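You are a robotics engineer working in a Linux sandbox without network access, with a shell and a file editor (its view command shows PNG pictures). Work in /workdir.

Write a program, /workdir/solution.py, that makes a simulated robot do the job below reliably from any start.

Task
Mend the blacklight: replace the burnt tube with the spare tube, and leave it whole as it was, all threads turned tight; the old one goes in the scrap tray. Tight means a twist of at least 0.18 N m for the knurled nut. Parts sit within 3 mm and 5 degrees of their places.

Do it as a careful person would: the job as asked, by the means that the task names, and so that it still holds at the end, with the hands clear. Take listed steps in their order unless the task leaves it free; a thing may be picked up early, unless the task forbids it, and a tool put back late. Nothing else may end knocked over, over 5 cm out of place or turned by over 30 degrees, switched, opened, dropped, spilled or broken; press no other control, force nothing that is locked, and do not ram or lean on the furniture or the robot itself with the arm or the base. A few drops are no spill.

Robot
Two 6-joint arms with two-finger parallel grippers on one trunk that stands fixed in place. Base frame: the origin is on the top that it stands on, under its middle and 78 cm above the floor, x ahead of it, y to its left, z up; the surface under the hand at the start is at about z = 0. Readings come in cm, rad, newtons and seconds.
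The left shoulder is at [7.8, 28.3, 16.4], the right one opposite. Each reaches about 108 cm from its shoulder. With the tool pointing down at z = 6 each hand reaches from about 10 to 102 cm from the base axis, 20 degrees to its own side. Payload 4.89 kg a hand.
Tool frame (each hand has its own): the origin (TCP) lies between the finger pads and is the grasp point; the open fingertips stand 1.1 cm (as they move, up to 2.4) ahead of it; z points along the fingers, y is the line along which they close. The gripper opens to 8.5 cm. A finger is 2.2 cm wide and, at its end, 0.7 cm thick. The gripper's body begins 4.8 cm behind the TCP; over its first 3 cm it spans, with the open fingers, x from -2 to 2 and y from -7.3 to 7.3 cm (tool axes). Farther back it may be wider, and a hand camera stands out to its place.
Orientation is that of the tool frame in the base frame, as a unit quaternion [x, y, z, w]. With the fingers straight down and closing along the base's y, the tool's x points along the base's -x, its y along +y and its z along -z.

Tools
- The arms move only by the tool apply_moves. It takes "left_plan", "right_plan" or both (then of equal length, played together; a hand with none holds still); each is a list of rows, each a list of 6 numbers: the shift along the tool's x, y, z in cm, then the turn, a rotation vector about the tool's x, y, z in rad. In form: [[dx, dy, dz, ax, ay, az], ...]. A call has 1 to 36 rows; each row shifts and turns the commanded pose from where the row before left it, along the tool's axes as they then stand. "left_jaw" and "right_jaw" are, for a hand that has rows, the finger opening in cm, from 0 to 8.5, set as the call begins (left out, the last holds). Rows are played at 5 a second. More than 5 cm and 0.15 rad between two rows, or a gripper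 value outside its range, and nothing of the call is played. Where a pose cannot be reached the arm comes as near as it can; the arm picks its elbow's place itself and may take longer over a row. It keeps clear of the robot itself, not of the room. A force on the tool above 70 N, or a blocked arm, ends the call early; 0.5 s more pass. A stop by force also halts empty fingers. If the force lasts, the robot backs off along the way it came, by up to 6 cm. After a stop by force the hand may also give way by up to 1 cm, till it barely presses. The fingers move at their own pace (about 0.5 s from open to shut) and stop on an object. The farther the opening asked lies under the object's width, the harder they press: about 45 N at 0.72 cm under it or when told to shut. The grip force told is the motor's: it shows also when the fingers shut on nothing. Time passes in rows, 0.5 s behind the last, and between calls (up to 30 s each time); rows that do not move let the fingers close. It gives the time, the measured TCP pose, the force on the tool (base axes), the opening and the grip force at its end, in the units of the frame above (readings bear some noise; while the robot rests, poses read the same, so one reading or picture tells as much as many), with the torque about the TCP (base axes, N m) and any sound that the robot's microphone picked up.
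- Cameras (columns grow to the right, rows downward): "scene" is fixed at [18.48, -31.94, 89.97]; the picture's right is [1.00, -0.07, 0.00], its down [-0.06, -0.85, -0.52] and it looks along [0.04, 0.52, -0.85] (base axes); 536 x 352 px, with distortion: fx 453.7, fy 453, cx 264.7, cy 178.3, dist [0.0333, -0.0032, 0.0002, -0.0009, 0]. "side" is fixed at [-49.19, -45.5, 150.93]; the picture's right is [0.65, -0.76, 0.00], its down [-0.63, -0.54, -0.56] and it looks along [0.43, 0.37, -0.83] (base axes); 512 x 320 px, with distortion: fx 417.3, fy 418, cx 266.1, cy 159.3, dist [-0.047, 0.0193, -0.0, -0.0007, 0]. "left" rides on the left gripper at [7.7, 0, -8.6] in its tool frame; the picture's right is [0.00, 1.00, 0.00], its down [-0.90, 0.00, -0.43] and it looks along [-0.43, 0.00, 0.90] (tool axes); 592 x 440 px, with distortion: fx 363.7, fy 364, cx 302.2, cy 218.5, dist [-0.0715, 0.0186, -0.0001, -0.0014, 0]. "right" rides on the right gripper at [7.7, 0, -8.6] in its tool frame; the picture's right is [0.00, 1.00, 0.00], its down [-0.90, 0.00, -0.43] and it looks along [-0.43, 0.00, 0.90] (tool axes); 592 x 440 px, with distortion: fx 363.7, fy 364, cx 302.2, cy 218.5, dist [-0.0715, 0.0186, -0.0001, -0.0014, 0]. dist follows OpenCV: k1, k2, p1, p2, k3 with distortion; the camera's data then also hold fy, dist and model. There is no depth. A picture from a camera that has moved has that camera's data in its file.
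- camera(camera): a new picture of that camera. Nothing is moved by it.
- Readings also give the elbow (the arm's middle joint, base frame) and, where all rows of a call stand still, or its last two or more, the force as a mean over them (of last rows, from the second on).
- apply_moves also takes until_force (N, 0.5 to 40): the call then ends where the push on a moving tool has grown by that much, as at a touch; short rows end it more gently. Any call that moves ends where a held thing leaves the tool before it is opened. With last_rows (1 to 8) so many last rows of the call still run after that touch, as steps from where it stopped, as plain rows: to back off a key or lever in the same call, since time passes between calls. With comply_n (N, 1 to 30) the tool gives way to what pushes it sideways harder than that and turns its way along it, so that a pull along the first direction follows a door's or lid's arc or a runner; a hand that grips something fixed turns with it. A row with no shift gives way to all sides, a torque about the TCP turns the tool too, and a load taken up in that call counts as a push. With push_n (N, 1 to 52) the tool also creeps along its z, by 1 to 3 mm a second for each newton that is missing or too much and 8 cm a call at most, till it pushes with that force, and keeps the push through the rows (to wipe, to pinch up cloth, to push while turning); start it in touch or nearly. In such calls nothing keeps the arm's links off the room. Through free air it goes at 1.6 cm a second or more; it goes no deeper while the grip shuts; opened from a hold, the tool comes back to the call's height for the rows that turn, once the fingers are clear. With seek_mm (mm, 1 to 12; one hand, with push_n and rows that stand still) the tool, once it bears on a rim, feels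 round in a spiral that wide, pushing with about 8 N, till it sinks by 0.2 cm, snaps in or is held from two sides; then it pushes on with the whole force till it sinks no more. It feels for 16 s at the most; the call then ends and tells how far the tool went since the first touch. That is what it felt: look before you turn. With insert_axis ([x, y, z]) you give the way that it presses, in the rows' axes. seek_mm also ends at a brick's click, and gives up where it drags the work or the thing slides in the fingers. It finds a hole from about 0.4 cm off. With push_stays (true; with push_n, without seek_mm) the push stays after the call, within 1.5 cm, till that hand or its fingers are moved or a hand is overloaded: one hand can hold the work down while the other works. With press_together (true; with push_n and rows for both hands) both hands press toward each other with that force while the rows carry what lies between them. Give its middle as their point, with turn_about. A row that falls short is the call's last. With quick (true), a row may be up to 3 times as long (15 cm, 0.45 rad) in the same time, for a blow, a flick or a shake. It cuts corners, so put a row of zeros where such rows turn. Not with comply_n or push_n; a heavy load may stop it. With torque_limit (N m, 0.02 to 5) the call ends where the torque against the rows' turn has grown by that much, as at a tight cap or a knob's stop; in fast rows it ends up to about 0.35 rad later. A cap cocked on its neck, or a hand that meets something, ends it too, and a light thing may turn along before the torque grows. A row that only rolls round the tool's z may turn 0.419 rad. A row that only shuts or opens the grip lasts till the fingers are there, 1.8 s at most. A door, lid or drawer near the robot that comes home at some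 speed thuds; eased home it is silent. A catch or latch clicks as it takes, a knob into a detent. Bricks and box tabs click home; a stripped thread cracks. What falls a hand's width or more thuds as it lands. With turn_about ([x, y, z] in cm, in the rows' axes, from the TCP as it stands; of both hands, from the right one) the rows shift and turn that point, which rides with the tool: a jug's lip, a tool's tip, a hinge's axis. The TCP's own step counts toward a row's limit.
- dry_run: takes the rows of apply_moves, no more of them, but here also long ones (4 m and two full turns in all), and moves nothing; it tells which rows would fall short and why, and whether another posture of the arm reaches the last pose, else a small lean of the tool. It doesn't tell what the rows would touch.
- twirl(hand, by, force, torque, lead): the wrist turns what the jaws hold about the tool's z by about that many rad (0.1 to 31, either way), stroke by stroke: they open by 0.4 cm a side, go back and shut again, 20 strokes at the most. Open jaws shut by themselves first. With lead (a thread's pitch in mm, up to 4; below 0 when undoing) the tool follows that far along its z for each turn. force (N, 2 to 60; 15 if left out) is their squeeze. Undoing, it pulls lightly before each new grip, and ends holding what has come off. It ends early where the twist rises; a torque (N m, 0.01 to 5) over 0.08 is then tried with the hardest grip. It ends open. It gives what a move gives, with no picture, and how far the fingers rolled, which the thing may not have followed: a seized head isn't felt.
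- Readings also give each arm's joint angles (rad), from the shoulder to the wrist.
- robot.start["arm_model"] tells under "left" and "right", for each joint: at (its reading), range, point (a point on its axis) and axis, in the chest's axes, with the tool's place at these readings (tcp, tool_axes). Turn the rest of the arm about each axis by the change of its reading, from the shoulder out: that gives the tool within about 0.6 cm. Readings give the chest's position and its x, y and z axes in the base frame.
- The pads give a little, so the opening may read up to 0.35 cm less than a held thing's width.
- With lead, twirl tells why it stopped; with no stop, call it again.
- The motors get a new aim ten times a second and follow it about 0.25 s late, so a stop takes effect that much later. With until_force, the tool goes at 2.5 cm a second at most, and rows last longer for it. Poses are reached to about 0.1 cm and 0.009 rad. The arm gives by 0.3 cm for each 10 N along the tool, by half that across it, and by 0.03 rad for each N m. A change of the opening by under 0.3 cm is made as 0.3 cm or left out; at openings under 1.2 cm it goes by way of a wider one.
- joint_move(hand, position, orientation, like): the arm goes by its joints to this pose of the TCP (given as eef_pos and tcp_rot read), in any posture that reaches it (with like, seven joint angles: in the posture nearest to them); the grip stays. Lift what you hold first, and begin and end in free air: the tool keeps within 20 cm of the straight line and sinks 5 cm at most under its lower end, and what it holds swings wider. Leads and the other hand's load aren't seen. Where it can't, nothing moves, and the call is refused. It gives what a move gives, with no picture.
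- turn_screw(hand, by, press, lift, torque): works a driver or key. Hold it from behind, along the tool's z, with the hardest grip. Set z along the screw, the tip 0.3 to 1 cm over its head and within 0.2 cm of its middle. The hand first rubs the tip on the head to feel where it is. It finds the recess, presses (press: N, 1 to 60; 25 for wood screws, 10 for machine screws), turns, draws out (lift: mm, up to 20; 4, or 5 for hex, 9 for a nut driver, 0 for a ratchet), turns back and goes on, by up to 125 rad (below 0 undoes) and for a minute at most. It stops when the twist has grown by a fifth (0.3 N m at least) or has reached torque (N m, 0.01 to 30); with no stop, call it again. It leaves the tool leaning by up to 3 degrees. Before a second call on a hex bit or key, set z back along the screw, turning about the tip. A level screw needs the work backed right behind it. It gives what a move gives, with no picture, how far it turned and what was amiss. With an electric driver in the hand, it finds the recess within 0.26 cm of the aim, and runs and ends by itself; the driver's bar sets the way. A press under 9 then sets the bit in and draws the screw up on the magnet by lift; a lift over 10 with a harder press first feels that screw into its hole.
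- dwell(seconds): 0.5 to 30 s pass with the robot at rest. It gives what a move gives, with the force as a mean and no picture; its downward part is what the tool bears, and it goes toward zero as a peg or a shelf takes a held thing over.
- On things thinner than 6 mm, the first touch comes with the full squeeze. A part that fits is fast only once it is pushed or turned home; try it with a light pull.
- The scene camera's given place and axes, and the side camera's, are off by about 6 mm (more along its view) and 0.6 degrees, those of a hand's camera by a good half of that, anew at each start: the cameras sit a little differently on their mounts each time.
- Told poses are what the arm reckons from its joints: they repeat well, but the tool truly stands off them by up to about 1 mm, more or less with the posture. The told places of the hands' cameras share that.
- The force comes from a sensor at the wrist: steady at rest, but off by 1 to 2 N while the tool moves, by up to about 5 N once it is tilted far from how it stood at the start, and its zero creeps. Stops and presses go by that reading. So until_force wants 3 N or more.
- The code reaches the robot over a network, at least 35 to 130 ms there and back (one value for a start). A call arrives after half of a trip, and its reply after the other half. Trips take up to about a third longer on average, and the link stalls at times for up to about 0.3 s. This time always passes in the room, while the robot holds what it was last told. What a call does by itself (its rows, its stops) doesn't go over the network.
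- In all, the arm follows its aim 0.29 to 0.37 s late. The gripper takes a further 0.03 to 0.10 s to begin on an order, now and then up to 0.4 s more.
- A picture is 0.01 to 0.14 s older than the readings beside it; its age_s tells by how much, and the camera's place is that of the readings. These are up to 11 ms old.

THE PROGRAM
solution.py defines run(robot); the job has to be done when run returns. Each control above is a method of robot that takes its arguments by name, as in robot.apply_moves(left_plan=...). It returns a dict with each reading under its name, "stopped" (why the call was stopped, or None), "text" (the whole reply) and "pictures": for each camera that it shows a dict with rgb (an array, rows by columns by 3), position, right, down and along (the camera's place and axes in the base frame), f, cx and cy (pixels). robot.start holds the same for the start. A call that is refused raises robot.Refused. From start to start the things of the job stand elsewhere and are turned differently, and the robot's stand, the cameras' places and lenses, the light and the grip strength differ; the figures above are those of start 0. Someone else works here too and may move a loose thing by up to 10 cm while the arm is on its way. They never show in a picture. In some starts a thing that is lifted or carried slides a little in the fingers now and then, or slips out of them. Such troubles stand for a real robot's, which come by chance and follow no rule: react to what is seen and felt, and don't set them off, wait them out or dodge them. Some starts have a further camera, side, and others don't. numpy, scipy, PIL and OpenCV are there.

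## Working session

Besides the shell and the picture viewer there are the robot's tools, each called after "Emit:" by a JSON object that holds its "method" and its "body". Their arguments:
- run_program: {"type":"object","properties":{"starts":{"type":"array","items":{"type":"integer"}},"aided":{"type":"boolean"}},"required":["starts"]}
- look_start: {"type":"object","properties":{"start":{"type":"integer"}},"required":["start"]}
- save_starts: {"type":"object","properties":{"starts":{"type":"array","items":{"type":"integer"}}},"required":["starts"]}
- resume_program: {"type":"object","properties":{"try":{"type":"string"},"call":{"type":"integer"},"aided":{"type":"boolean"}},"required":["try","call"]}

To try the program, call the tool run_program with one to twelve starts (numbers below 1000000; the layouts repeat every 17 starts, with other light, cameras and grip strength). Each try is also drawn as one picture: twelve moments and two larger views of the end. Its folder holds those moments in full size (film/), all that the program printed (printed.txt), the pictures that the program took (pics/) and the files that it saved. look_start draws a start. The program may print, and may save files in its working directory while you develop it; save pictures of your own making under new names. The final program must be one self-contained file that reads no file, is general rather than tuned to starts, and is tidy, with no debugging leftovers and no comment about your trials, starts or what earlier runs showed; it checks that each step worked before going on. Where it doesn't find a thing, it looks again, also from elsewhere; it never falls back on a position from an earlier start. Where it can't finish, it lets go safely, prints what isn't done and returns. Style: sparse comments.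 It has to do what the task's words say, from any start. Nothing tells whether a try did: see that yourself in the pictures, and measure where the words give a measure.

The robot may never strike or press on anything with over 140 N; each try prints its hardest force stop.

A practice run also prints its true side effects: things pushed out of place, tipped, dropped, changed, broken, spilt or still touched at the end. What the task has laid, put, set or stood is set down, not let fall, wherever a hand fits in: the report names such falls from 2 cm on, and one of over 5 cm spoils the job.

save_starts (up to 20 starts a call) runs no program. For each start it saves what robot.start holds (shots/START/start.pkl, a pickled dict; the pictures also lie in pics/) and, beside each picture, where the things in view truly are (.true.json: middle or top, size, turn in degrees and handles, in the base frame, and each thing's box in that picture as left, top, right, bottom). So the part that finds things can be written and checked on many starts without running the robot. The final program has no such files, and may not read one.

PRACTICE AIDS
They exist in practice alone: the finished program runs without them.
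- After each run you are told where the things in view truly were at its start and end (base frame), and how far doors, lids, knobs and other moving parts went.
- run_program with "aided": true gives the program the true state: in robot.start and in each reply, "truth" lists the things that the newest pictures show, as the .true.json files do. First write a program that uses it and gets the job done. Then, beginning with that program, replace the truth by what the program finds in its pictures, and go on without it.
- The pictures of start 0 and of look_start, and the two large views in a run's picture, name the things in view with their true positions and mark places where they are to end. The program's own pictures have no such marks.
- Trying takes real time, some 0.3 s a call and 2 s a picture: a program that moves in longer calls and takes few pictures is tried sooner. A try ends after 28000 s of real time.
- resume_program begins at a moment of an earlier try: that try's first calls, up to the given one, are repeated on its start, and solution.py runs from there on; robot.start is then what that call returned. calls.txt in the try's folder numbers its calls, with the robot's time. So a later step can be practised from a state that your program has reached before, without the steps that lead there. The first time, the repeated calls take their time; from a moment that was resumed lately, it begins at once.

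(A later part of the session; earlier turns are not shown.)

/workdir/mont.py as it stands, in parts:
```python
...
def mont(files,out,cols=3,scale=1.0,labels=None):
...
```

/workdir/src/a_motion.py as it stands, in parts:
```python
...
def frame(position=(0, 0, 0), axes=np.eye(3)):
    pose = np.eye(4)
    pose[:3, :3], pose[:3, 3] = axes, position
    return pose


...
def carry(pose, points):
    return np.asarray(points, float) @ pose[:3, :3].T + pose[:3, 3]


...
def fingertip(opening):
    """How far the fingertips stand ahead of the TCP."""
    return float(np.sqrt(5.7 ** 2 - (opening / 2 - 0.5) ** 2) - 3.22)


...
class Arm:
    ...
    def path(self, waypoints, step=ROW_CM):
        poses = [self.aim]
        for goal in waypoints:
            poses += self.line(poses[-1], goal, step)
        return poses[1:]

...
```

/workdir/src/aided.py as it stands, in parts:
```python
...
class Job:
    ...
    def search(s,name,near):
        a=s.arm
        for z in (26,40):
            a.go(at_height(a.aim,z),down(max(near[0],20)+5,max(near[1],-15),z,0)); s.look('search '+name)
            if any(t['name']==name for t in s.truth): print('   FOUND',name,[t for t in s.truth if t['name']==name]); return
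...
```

```bash
cd /workdir; cat mont.py; cat > ds.py <<'E'
import pickle,glob,re,cv2,numpy as np
def load(run):
    m=pickle.load(open(f'{run}/meta.pkl','rb'))
    fs=sorted(f for f in glob.glob(f'{run}/pics/*.png') if not re.search(r'/000_',f))
    assert len(fs)==len(m),(len(fs),len(m))
    for e,f in zip(m,fs): e['file']=f
    return m
def pic(e):
    p=dict(e['pic']); p['rgb']=cv2.imread(e['file'])[:,:,::-1].copy(); return p
STARTS=[0,2,4,5,6,7,8,9,10,13,15,16]
def all_(): return {s:load(f'runs/010_start{s}') for s in STARTS}
E
python3 -c "
from ds import *; from mont import mont
m=load('runs/010_start4')
idx=[0,3,4,5,6,7,10,11,13,24,25,26]
mont([m[i]['file'] for i in idx],'v/a.png',3,1.0,[m[i]['tag'] for i in idx])
"
```

```text
import sys,cv2,numpy as np
def mont(files,out,cols=3,scale=1.0,labels=None):
    ims=[cv2.imread(f) if isinstance(f,str) else f for f in files]
    h=max(i.shape[0] for i in ims);w=max(i.shape[1] for i in ims)
    rows=(len(ims)+cols-1)//cols
    M=np.zeros((rows*h,cols*w,3),np.uint8)
    for k,i in enumerate(ims):
        i=i.copy()
        lab=labels[k] if labels else (files[k] if isinstance(files[k],str) else str(k))
        cv2.putText(i,lab[-40:],(4,14),0,0.45,(0,255,255),1)
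        M[k//cols*h:k//cols*h+i.shape[0],k%cols*w:k%cols*w+i.shape[1]]=i
    if scale!=1: M=cv2.resize(M,None,fx=scale,fy=scale,interpolation=cv2.INTER_AREA if scale<1 else cv2.INTER_CUBIC)
    cv2.imwrite(out,M)
if __name__=='__main__':
    mont(sys.argv[4:],sys.argv[1],int(sys.argv[2]),float(sys.argv[3]))
```

View /workdir/v/a.png

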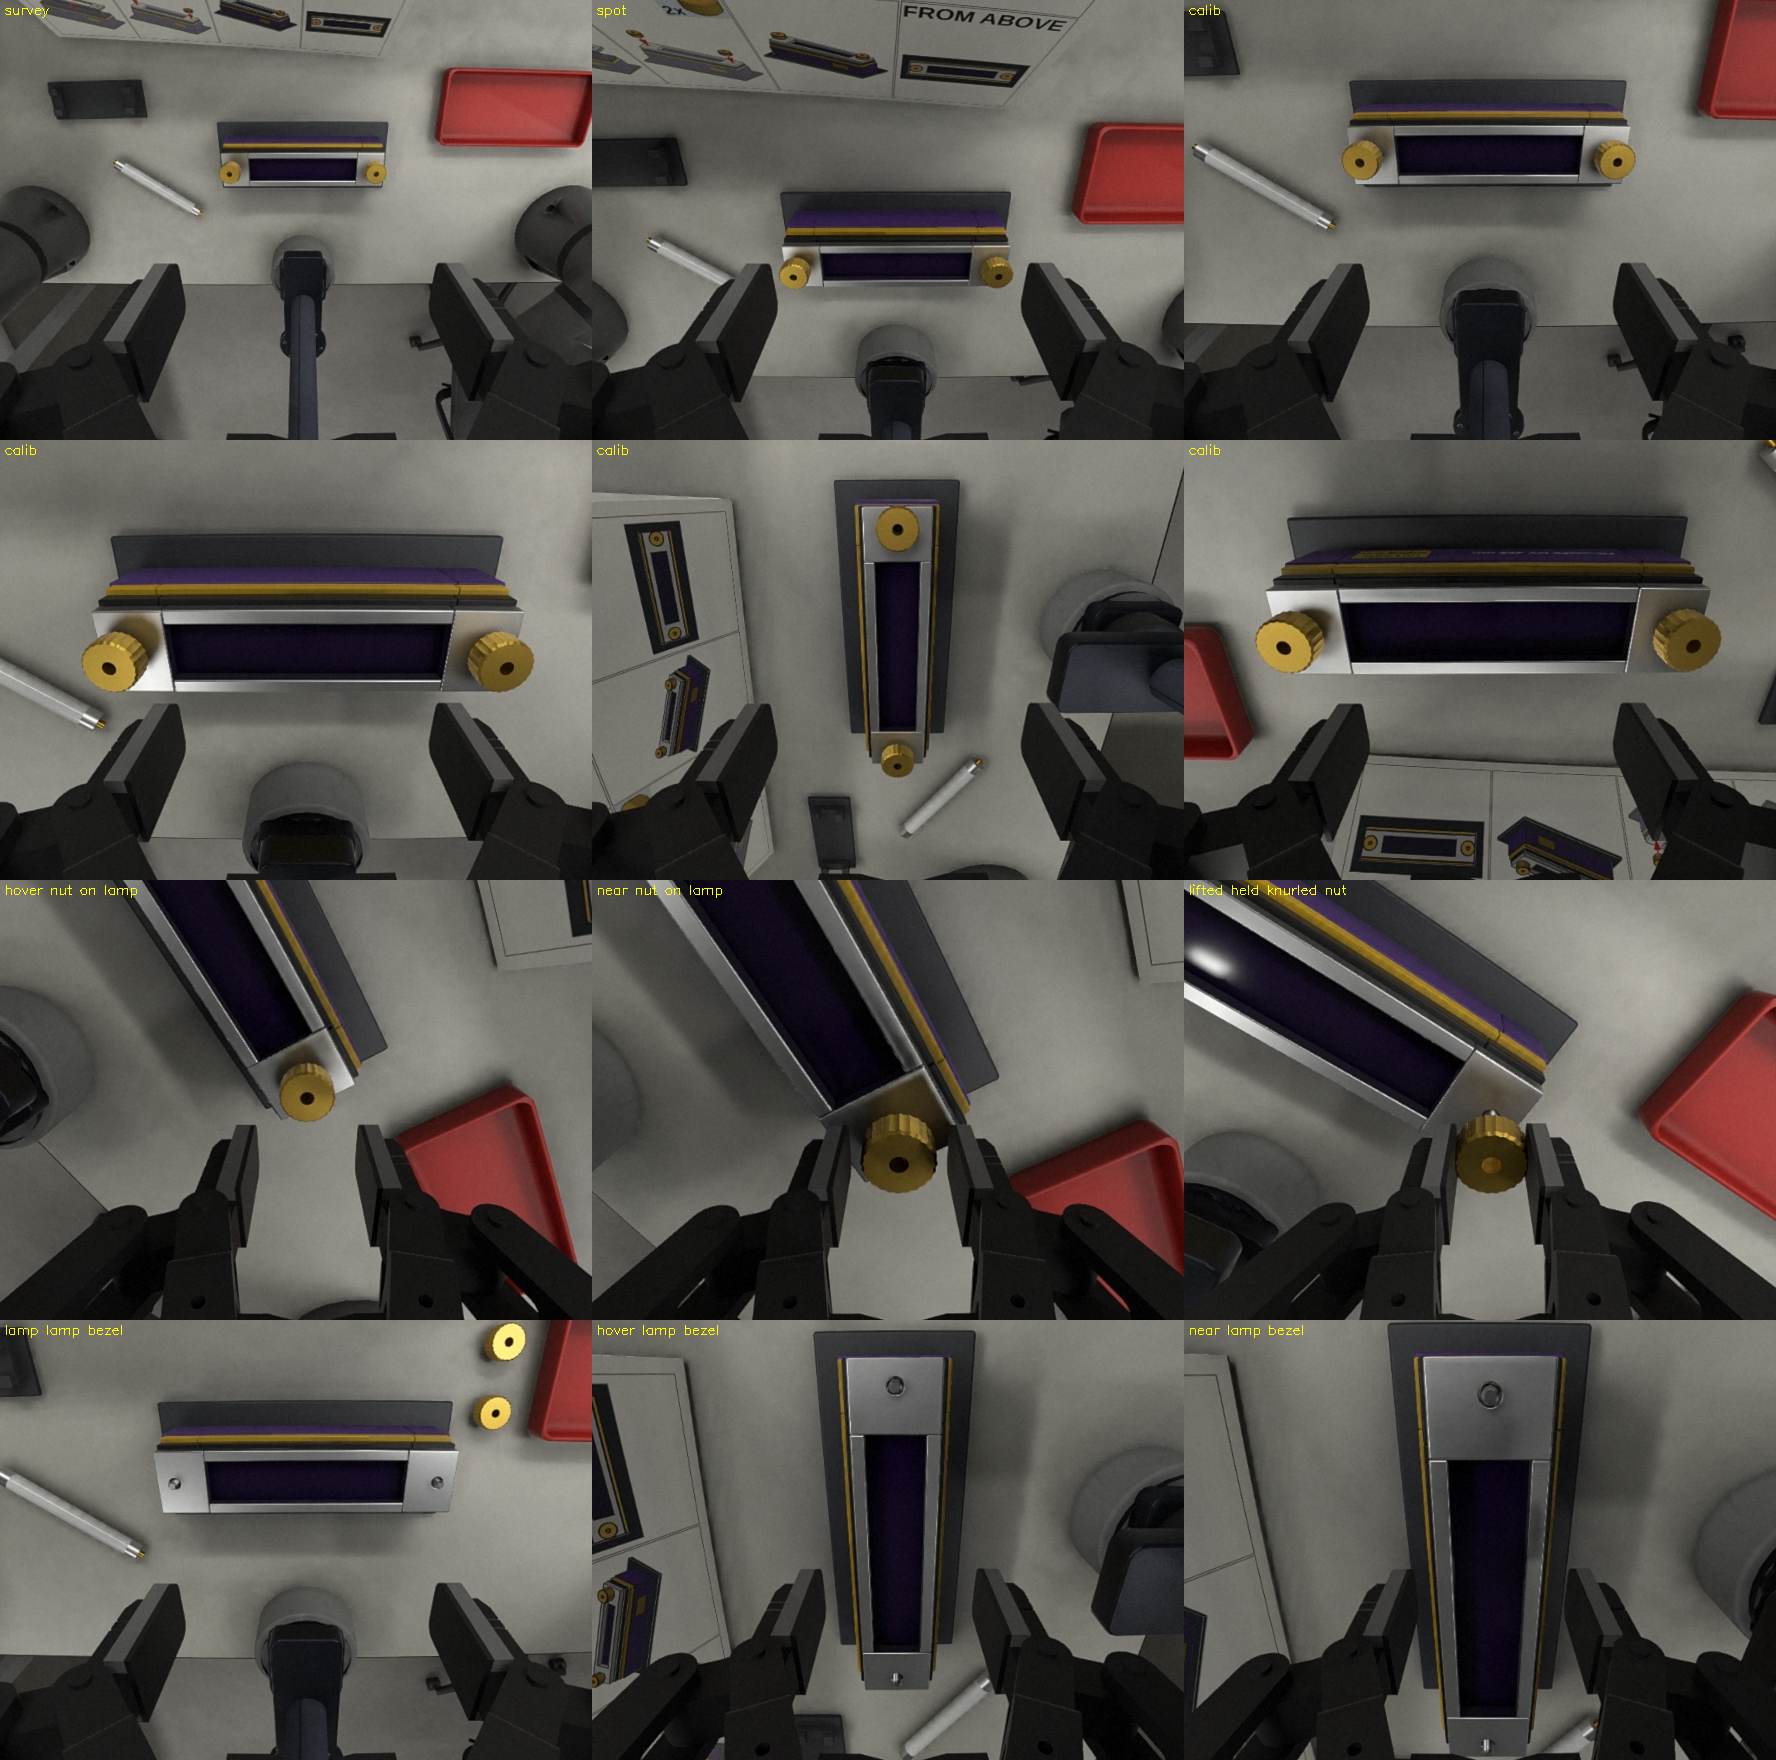

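```bash
cd /workdir; python3 -c "
from ds import *; from mont import mont
m=load('runs/010_start4')
idx=[28,31,35,38,42,45,46,56,58,59,63,71]
mont([m[i]['file'] for i in idx],'v/a.png',3,1.0,[m[i]['tag'] for i in idx])
A=all_()
mont([[e for e in A[s] if e['tag']=='lamp open'][0]['file'] for s in STARTS],'v/b.png',3,1.0,[str(s) for s in STARTS])
"
```

```text
(no output)
```

View /workdir/v/a.png

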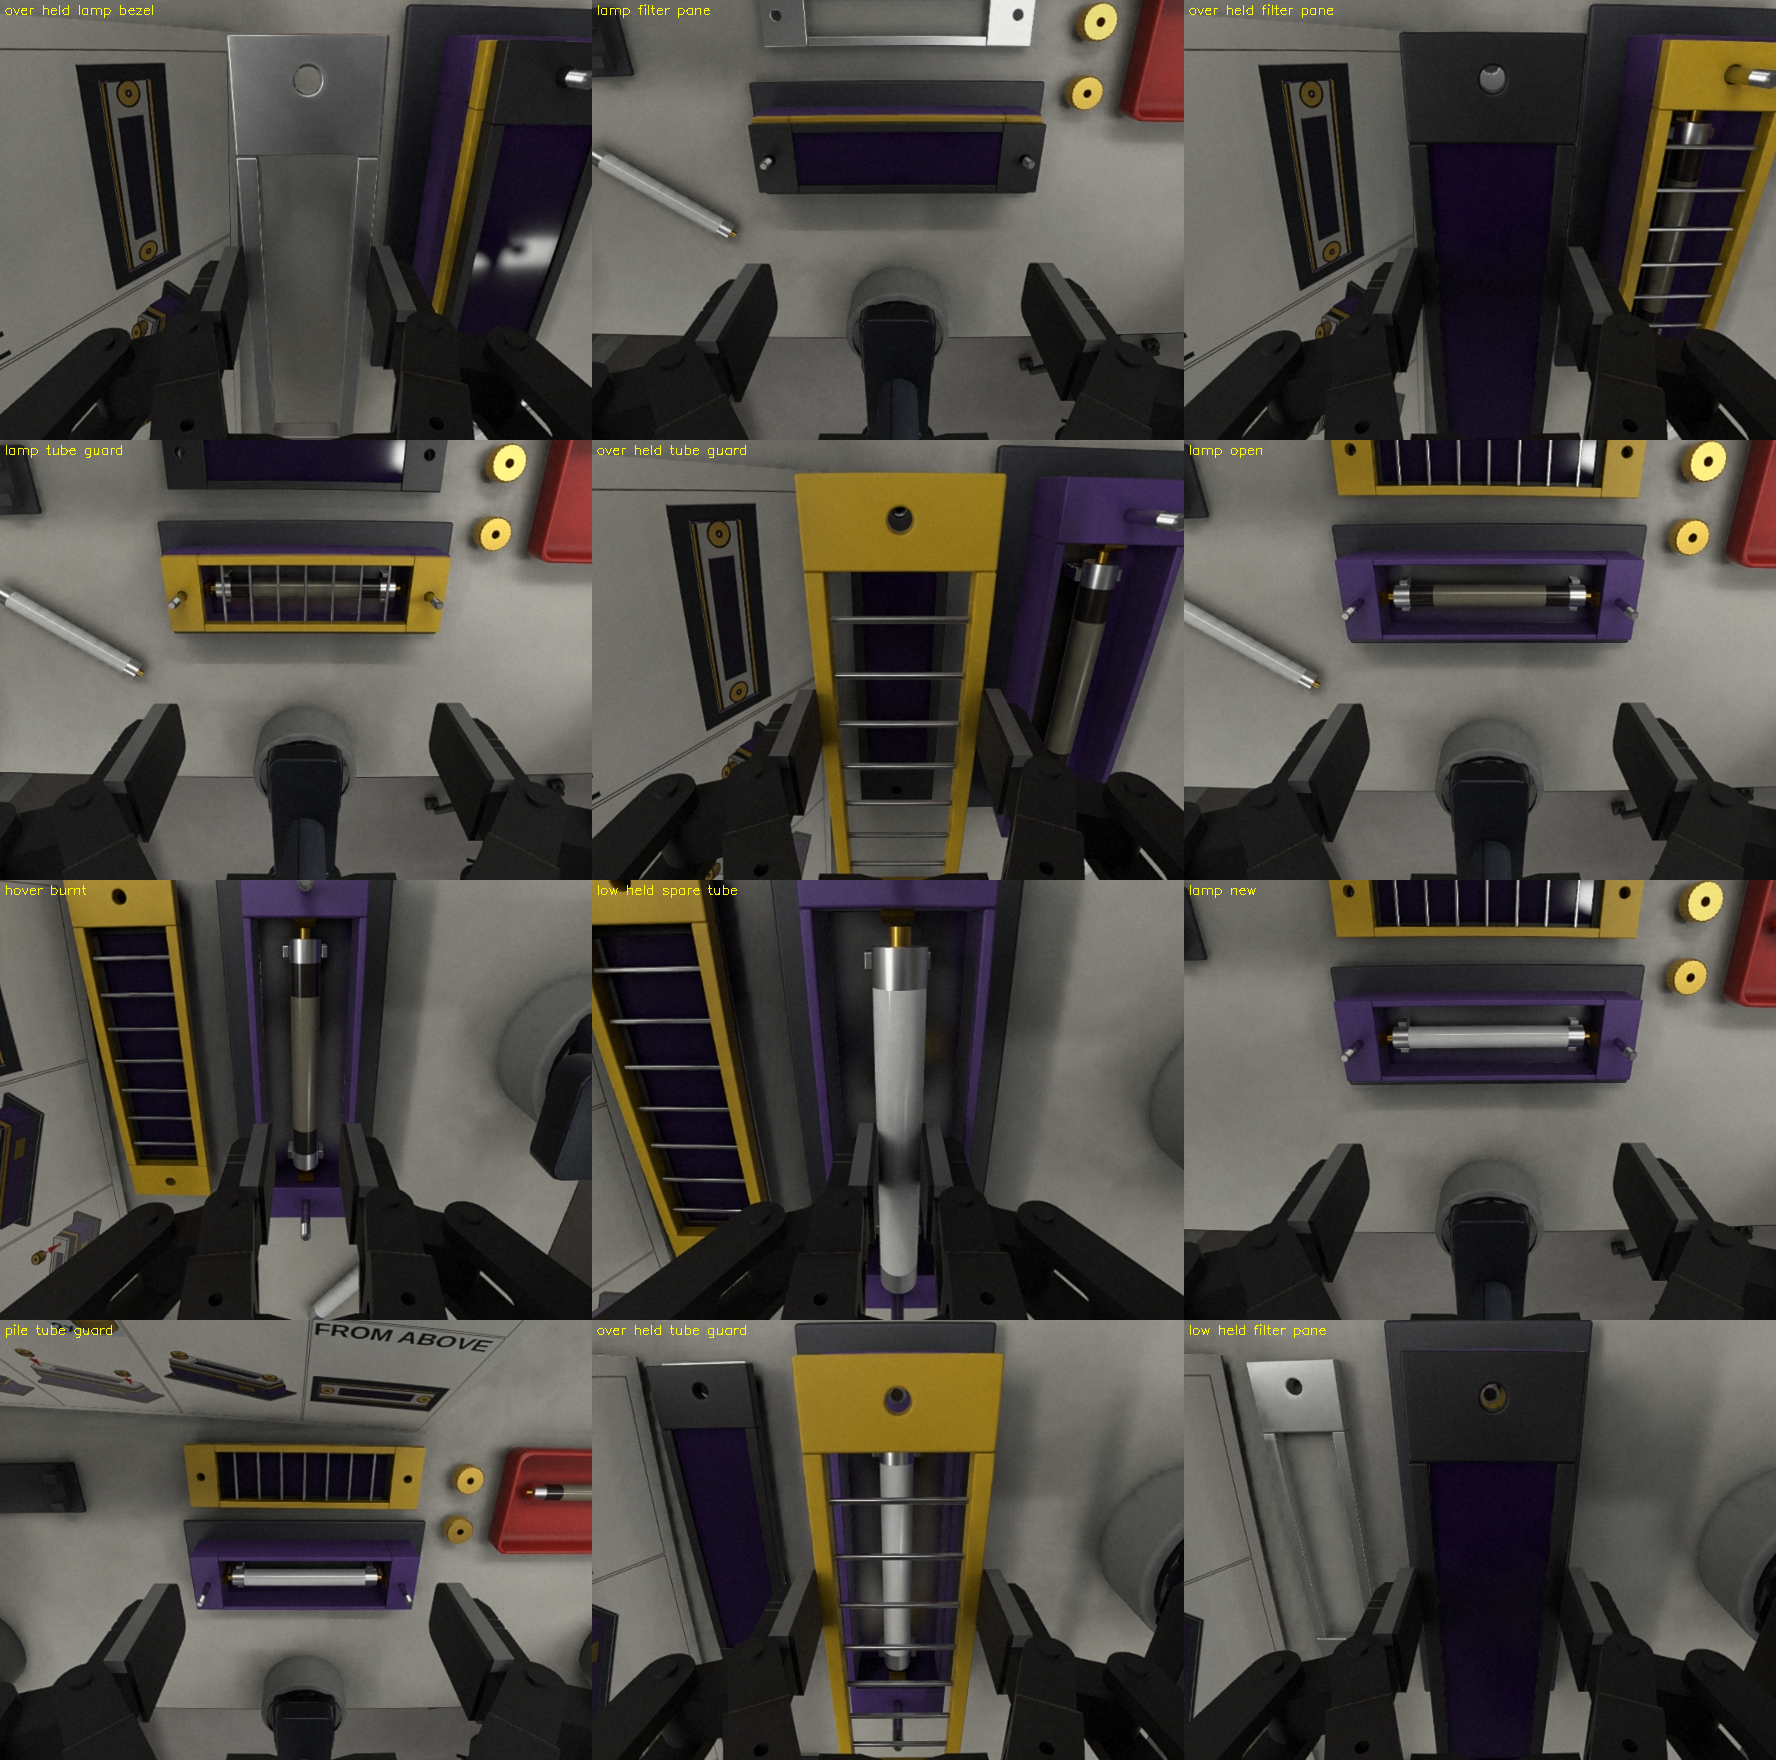

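View /workdir/v/b.png

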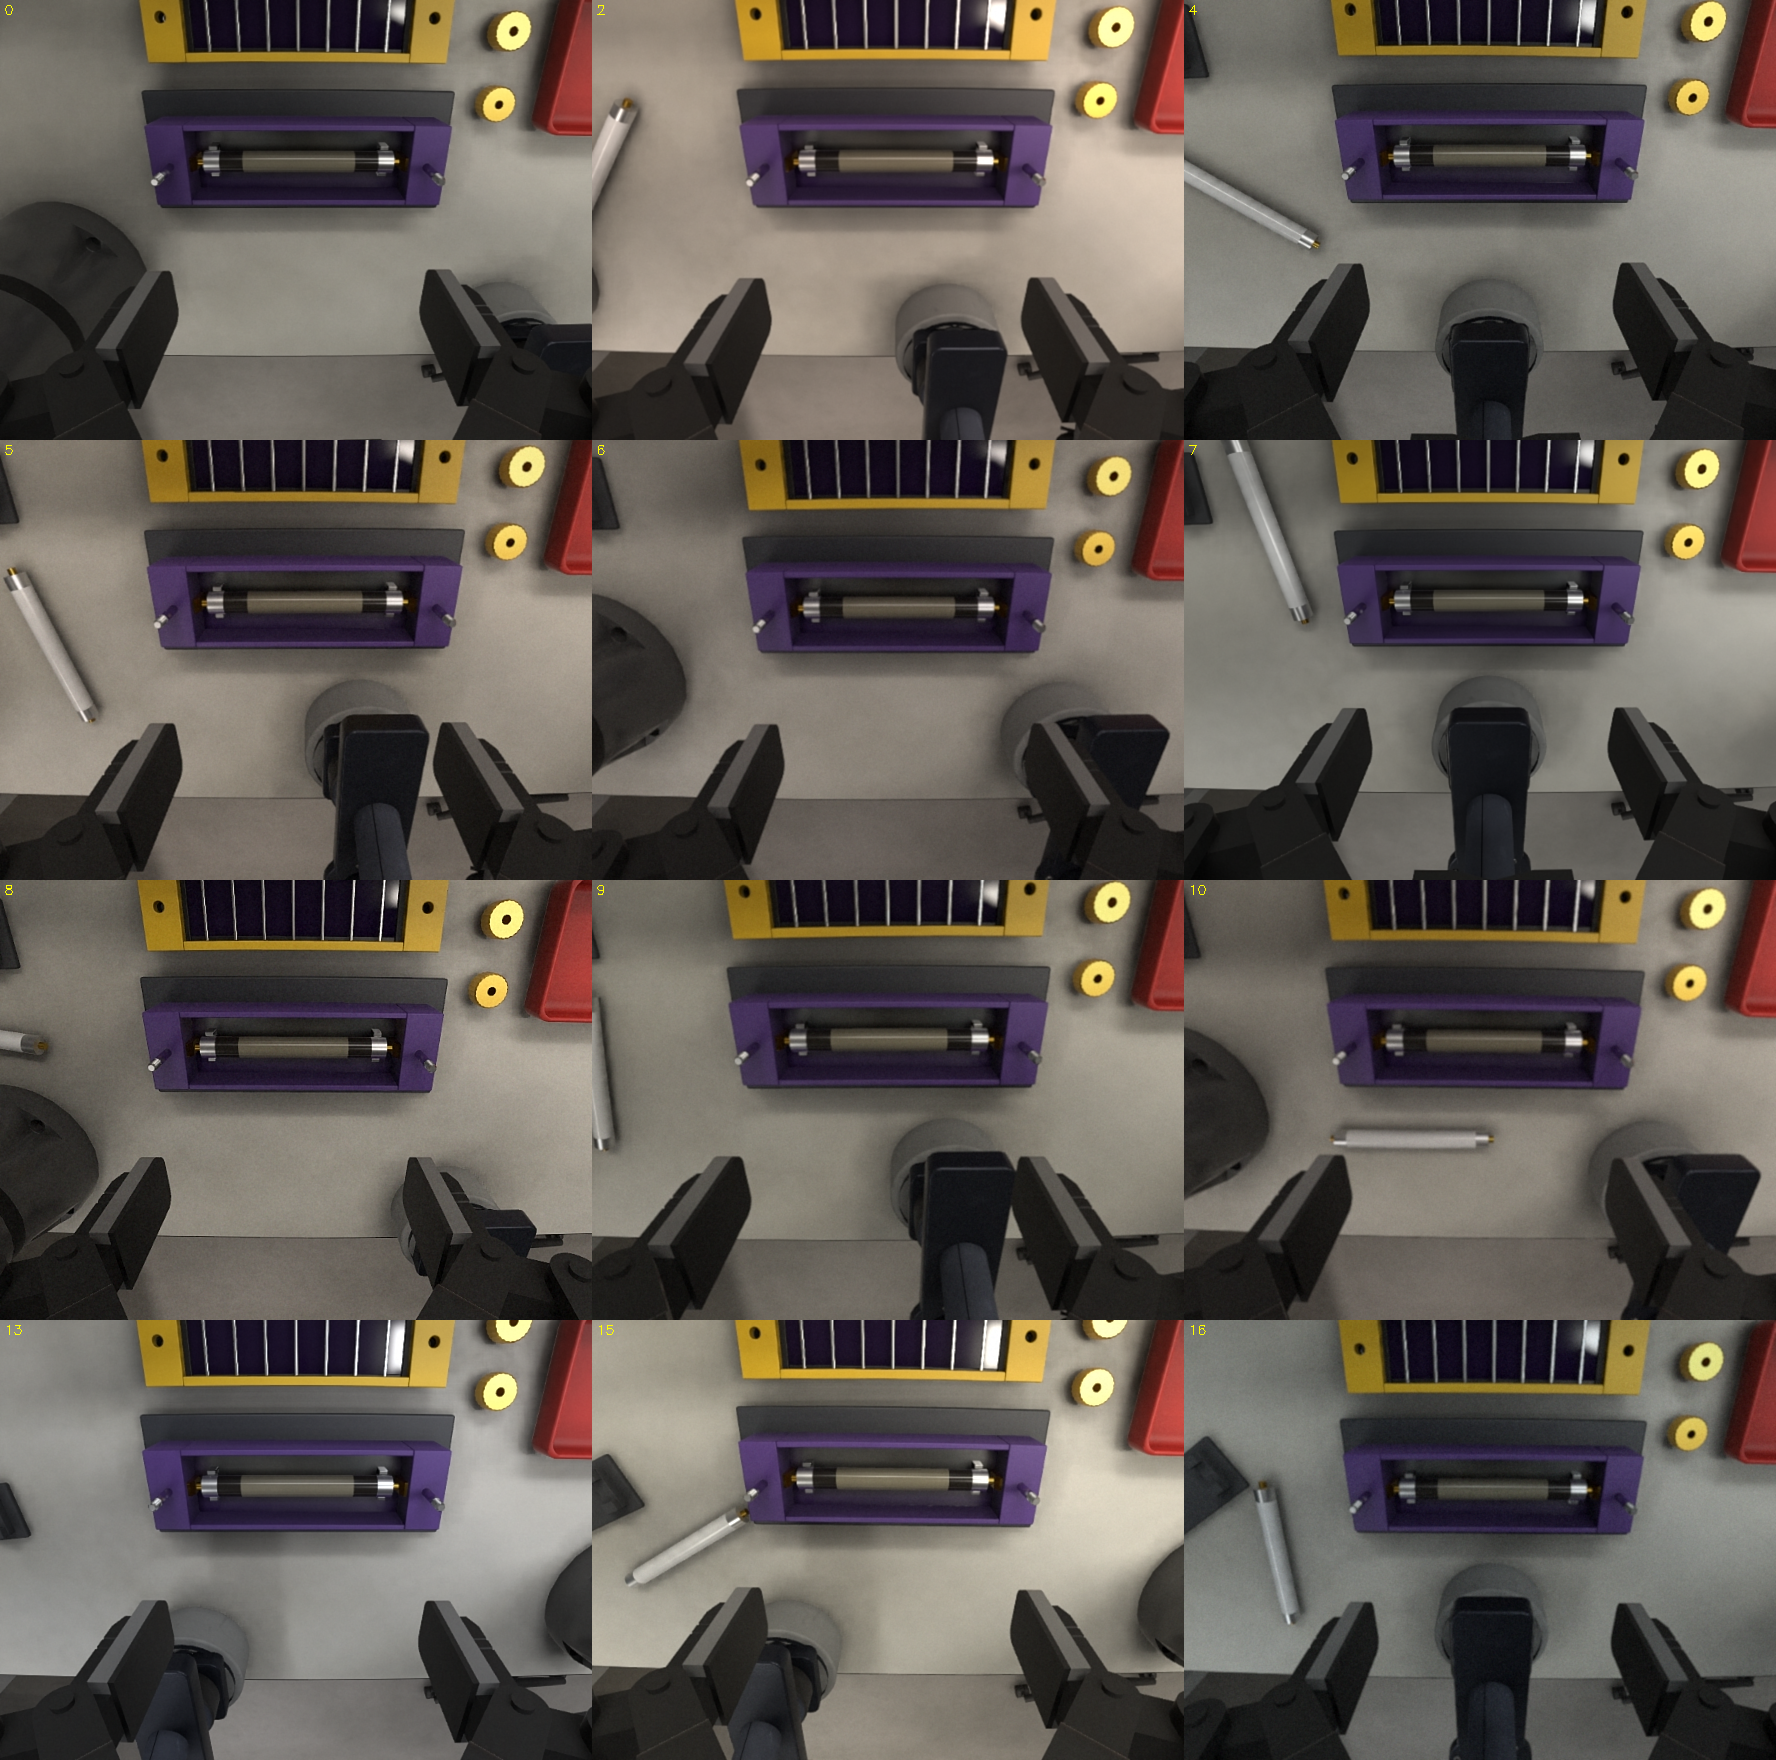

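```bash
cd /workdir; cat > src/b_view.py <<'E'


# ---------------------------------------------------------------- pictures

def box(x, y, z):
    """A box as its low and high corner; each side is a half width or a range."""
    return np.array([side if np.ndim(side) else (-side, side) for side in (x, y, z)], float).T


def corners(solid):
    return np.array([[solid[i, 0], solid[j, 1], solid[k, 2]] for i in (0, 1) for j in (0, 1) for k in (0, 1)])


def fingers(opening):
    """Boxes round the fingers, their links and the gripper's body, in the tool frame."""
    tip, gap = fingertip(opening), opening / 2
    solids = [box(3.0, 6.0, (-6.0, -4.6))]
    for side in (-1, 1):
        solids.append(box(1.15, sorted([side * gap, side * (gap + 0.8)]), (tip - 3.9, tip)))
        solids.append(box(1.0, sorted([side * gap, side * (gap + 1.6)]), (tip - 4.5, tip - 2.0)))
        solids.append(box(2.0, sorted([side * (gap - 0.5), side * (gap + 3.6)]), (-5.5, tip - 3.7)))
    return solids


class View:
    """One picture with its camera, its edges and its colours."""

    def __init__(self, picture, mount):
        axes = Rotation.from_matrix(np.column_stack([picture[k] for k in ("right", "down", "along")]))
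        self.told = frame(picture["position"], axes.as_matrix())
        self.camera = self.told @ mount
        self.focal = np.array([picture["f"], picture.get("fy", picture["f"])])
        self.centre = np.array([picture["cx"], picture["cy"]])
        self.lens = picture.get("dist", np.zeros(5))
        self.rgb = cv2.GaussianBlur(np.asarray(picture["rgb"], np.float32), (0, 0), 0.9)
        self.clear = np.zeros(self.rgb.shape[:2], np.uint8)
        self.clear[3:-3, 3:-3] = 1
        self.fields = {}
        self.find_edges()
        self.find_colours()

    def find_edges(self):
        level = np.log(self.rgb + 14)
        gx, gy = (cv2.Sobel(level, cv2.CV_32F, *order, scale=0.125) for order in ((1, 0), (0, 1)))
        slope = np.sqrt((gx * gx + gy * gy).mean(2))
        angle = 0.5 * np.arctan2(2 * (gx * gy).sum(2), (gx * gx - gy * gy).sum(2))
        noise = float(np.median(slope))
        floor = 0.006 + 1.5 * noise * np.sqrt(140 / (self.rgb.mean(2) + 14))
        rows, columns = np.nonzero((slope > floor) & (self.clear > 0))
        spot, angle, peak = np.column_stack([columns, rows]), angle[rows, columns], slope[rows, columns]
        normal = np.column_stack([np.cos(angle), np.sin(angle)])
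        before, after = (self.sample(slope, spot + side * normal) for side in (-1, 1))
        ridge = (peak > before) & (peak >= after)
        offset = 0.5 * (before - after)[ridge] / (before - 2 * peak + after)[ridge]
        self.edges = spot[ridge] + offset[:, None] * normal[ridge]
        self.slants = np.exp(2j * angle[ridge])
        self.strengths = np.clip(peak / floor[rows, columns] - 0.8, 0, 1)[ridge]
        self.tree = cKDTree(self.key(self.edges, self.slants))

    def find_colours(self):
        grey = np.median(self.rgb[:260][self.rgb[:260].mean(2) > np.percentile(self.rgb[:260].mean(2), 55)], 0)
        r, g, b = np.moveaxis(np.log((self.rgb + 8) / (grey + 8)), 2, 0)
        light = (r + g + b) / 3

        def over(value, level, width):
            return np.clip((value - level) / width + 0.5, 0, 1)

        plain = 1 - over(np.maximum(abs(r - g), abs(b - g)), 0.22, 0.15)
        self.colours = {
            "yellow": over(g - b, 0.42, 0.25) * (1 - over(r - g, 0.68, 0.2)),
            "red": over(r - g, 0.65, 0.25) * (1 - over(g - b, 0.4, 0.25)) * over(r - b, 0.4, 0.2),
            "purple": over(b - g, 0.3, 0.2) * over(b - r, 0.05, 0.1),
            "dark": plain * (1 - over(light, -0.6, 0.3)),
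            "pale": plain * over(light, -0.75, 0.3),
            "white": plain * over(light, -0.2, 0.2),
        }

    @staticmethod
    def key(pixels, slants):
        return np.column_stack([pixels, 3.5 * slants.real, 3.5 * slants.imag])

    @staticmethod
    def sample(image, pixels):
        return map_coordinates(image, [pixels[..., 1], pixels[..., 0]], order=1)

    def pick(self, image, pixels):
        """The nearest pixels' values; the rim of every such image is empty."""
        height, width = image.shape
        return image[np.clip(pixels[..., 1] + 0.5, 0, height - 1).astype(int),
                     np.clip(pixels[..., 0] + 0.5, 0, width - 1).astype(int)]

    def project(self, points):
        local = (points - self.camera[:3, 3]) @ self.camera[:3, :3]
        depth = np.maximum(local[..., 2], 0.5)
        x, y = np.clip(local[..., 0] / depth, -1.5, 1.5), np.clip(local[..., 1] / depth, -1.5, 1.5)
        k1, k2, p1, p2, _ = self.lens
        r2 = x * x + y * y
        gain = 1 + r2 * (k1 + k2 * r2)
        u = x * gain + 2 * p1 * x * y + p2 * (r2 + 2 * x * x)
        v = y * gain + 2 * p2 * x * y + p1 * (r2 + 2 * y * y)
        return np.stack([u, v], -1) * self.focal + self.centre

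    def hide(self, pose, solids):
        """Leaves out what these boxes cover."""
        for solid in solids:
            hull = cv2.convexHull(self.project(carry(pose, corners(solid))).round().astype(np.int32))
            cv2.fillConvexPoly(self.clear, hull, 0)
            cv2.polylines(self.clear, [hull], True, 0, 5)
        self.fields = {}

    def field(self, blur):
        """For each pixel, the slant of the edges near it, as a complex number no larger than 1."""
        if blur not in self.fields:
            image = np.zeros((*self.clear.shape, 2), np.float32)
            column, row = self.edges.round().astype(int).T
            spacing = np.sqrt(2 / (1 + abs(self.slants.real)))
            value = self.slants * self.strengths / np.sqrt(spacing) * self.clear[row, column]
            image[row, column] = np.column_stack([value.real, value.imag])
            image = cv2.GaussianBlur(image, (0, 0), blur) * (2.5 * blur)
            slants = image[..., 0] + 1j * image[..., 1]
            self.fields[blur] = (slants / np.maximum(abs(slants), 1) * self.clear).astype(np.complex64)
        return self.fields[blur]
E
cat > vh.py <<'E'
import sys,pickle,numpy as np,cv2
from scipy.spatial import cKDTree
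from scipy.ndimage import map_coordinates, maximum_filter
from scipy import fft
from scipy.optimize import least_squares
import os
for f in ('a_motion','b_view','c_shapes','d_match'):
    if os.path.exists(f'/workdir/src/{f}.py'): exec(compile(open(f'/workdir/src/{f}.py').read(),f,'exec'))
from ds import *; from mont import mont
np.set_printoptions(precision=3,suppress=True,linewidth=160)
def view(e,mount=np.eye(4)):
    v=View(pic(e),mount); v.hide(e['tool'],fingers(e['opening'])); v.raw=cv2.imread(e['file']); return v
E
python3 - <<'E'
from vh import *
import time
A=all_(); ims=[]
for s,tag in ((4,'over held lamp bezel'),(8,'lamp open'),(16,'low held filter pane'),(10,'low held spare tube'),(5,'near nut on lamp'),(15,'survey')):
    e=[e for e in A[s] if e['tag']==tag][-1]
    t=time.time(); v=view(e); print(time.time()-t,len(v.edges))
    im=v.raw.copy(); im[v.clear==0]//=2; im[v.clear==0,0]+=60
    ed=np.zeros_like(im); c,r=v.edges.round().astype(int).T; ed[r,c]=(v.strengths*255)[:,None]
    col=np.zeros(im.shape)
    for k,cc in dict(yellow=(0,220,255),red=(0,0,255),purple=(255,0,160),dark=(70,70,0),pale=(120,120,120),white=(120,120,120)).items(): col+=v.colours[k][...,None]*cc
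    ims+=[im,ed,col.clip(0,255).astype(np.uint8)]
mont(ims,'v/a.png',3,0.85)
E
```

```text
0.06089329719543457 13494
0.05571341514587402 16438
0.05830645561218262 11021
0.05582785606384277 13397
0.059052228927612305 14569
0.05552482604980469 14704
```

View /workdir/v/a.png

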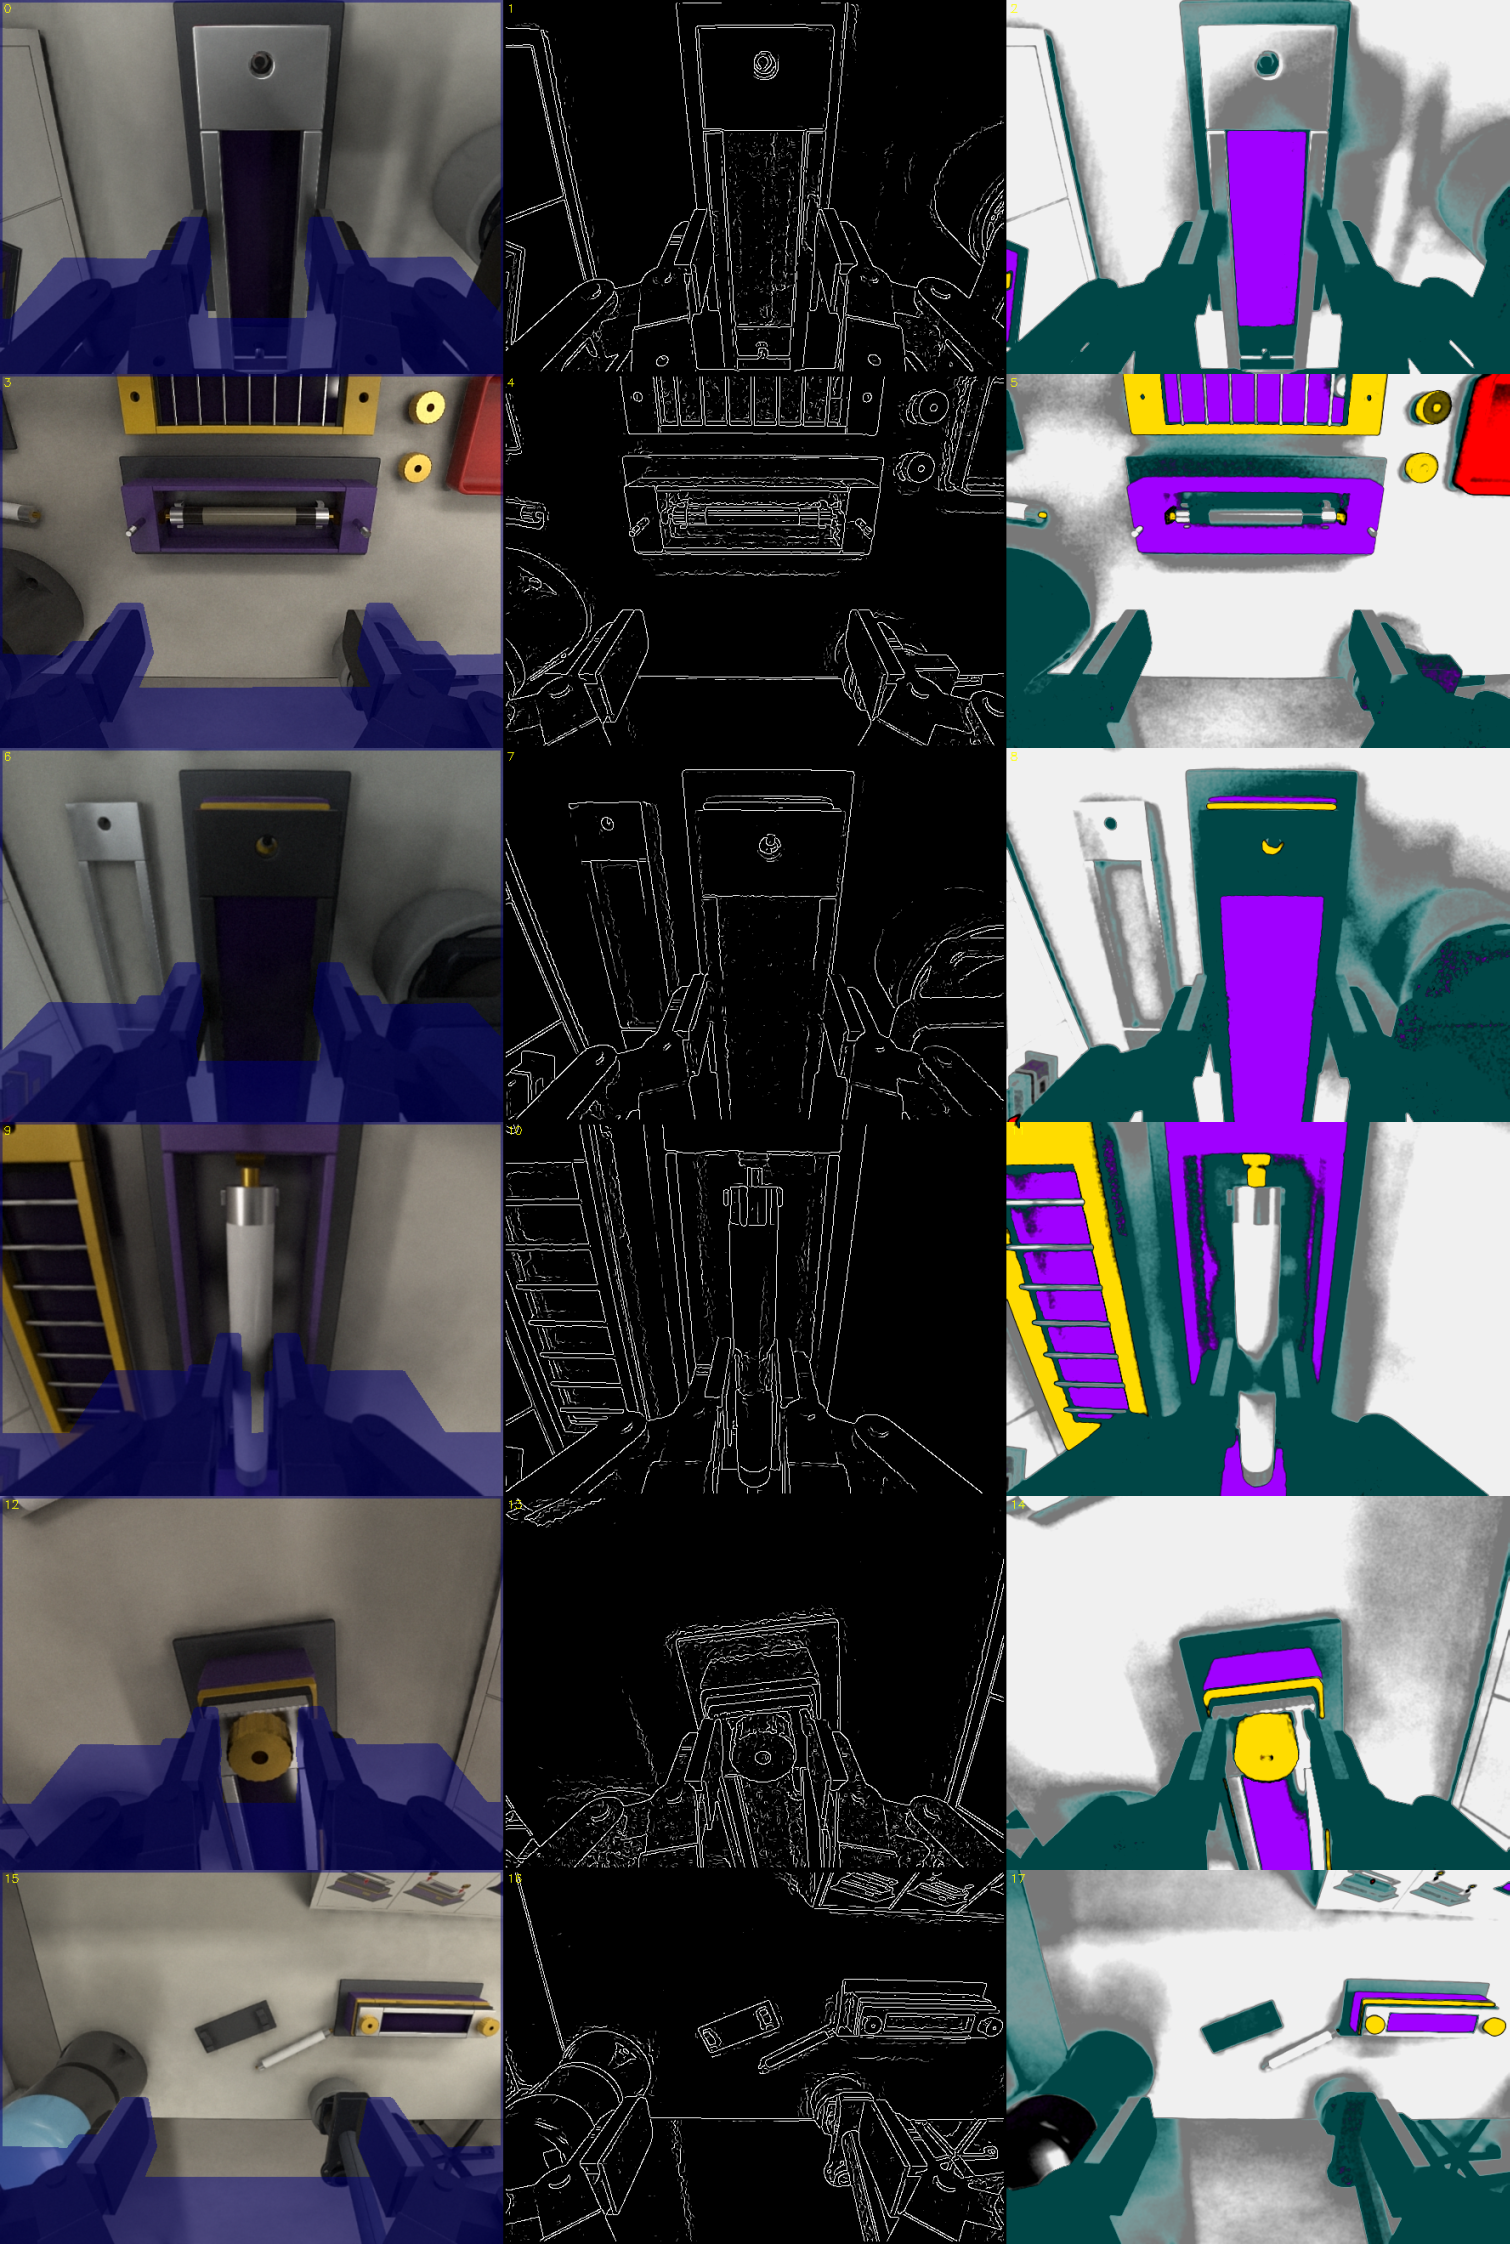

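```bash
cd /workdir; python3 - <<'E'
s=open('src/b_view.py').read()
s=s.replace("solids = [box(3.0, 6.0, (-6.0, -4.6))]","solids = [box(2.2, 6.0, (-6.0, -4.8))]")
s=s.replace("""box(1.0, sorted([side * gap, side * (gap + 1.6)]), (tip - 4.5, tip - 2.0))""","""box(1.0, sorted([side * gap, side * (gap + 1.5)]), (tip - 4.5, tip - 0.8))""")
s=s.replace("""box(2.0, sorted([side * (gap - 0.5), side * (gap + 3.6)]), (-5.5, tip - 3.7))""","""box(1.7, sorted([side * (gap - 0.3), side * (gap + 3.4)]), (-5.5, tip - 3.9))""")
s=s.replace('''"yellow": over(g - b, 0.42, 0.25) * (1 - over(r - g, 0.68, 0.2)),''','''"yellow": over(g - b + 0.2 * over(self.rgb[..., 0], 240, 20), 0.38, 0.2) * (1 - over(r - g, 0.68, 0.2)),''')
open('src/b_view.py','w').write(s)
E
python3 - <<'E'
from vh import *
A=all_()
def rect(e,z,cx,cy,hx,hy,res=0.02):
    v=view(e)
    X,Y=np.meshgrid(np.arange(cx+hx,cx-hx,-res),np.arange(cy+hy,cy-hy,-res),indexing='ij')
    p=v.project(np.stack([X,Y,X*0+z],-1)).astype(np.float32)
    im=cv2.remap(v.raw,p[...,0],p[...,1],cv2.INTER_CUBIC)
    im=(255*(im/255.)**0.6).astype(np.uint8)
    im[::50,::3]=(0,255,0); im[::3,::50]=(0,255,0)
    return im
m=A[4]
ims=[rect(m[26],7.1,18,-7,5,6),rect(m[33],6.3,18,-7,5,6),rect(m[40],5.4,18,-7,5,6),rect(m[47],4.6,18,-6,5,6),rect(m[47],3.2,18,-5,5,6),rect(m[25],0.3,18,-8,6,6)]
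mont(ims,'v/a.png',3,1.0)
E
```

```text
(no output)
```

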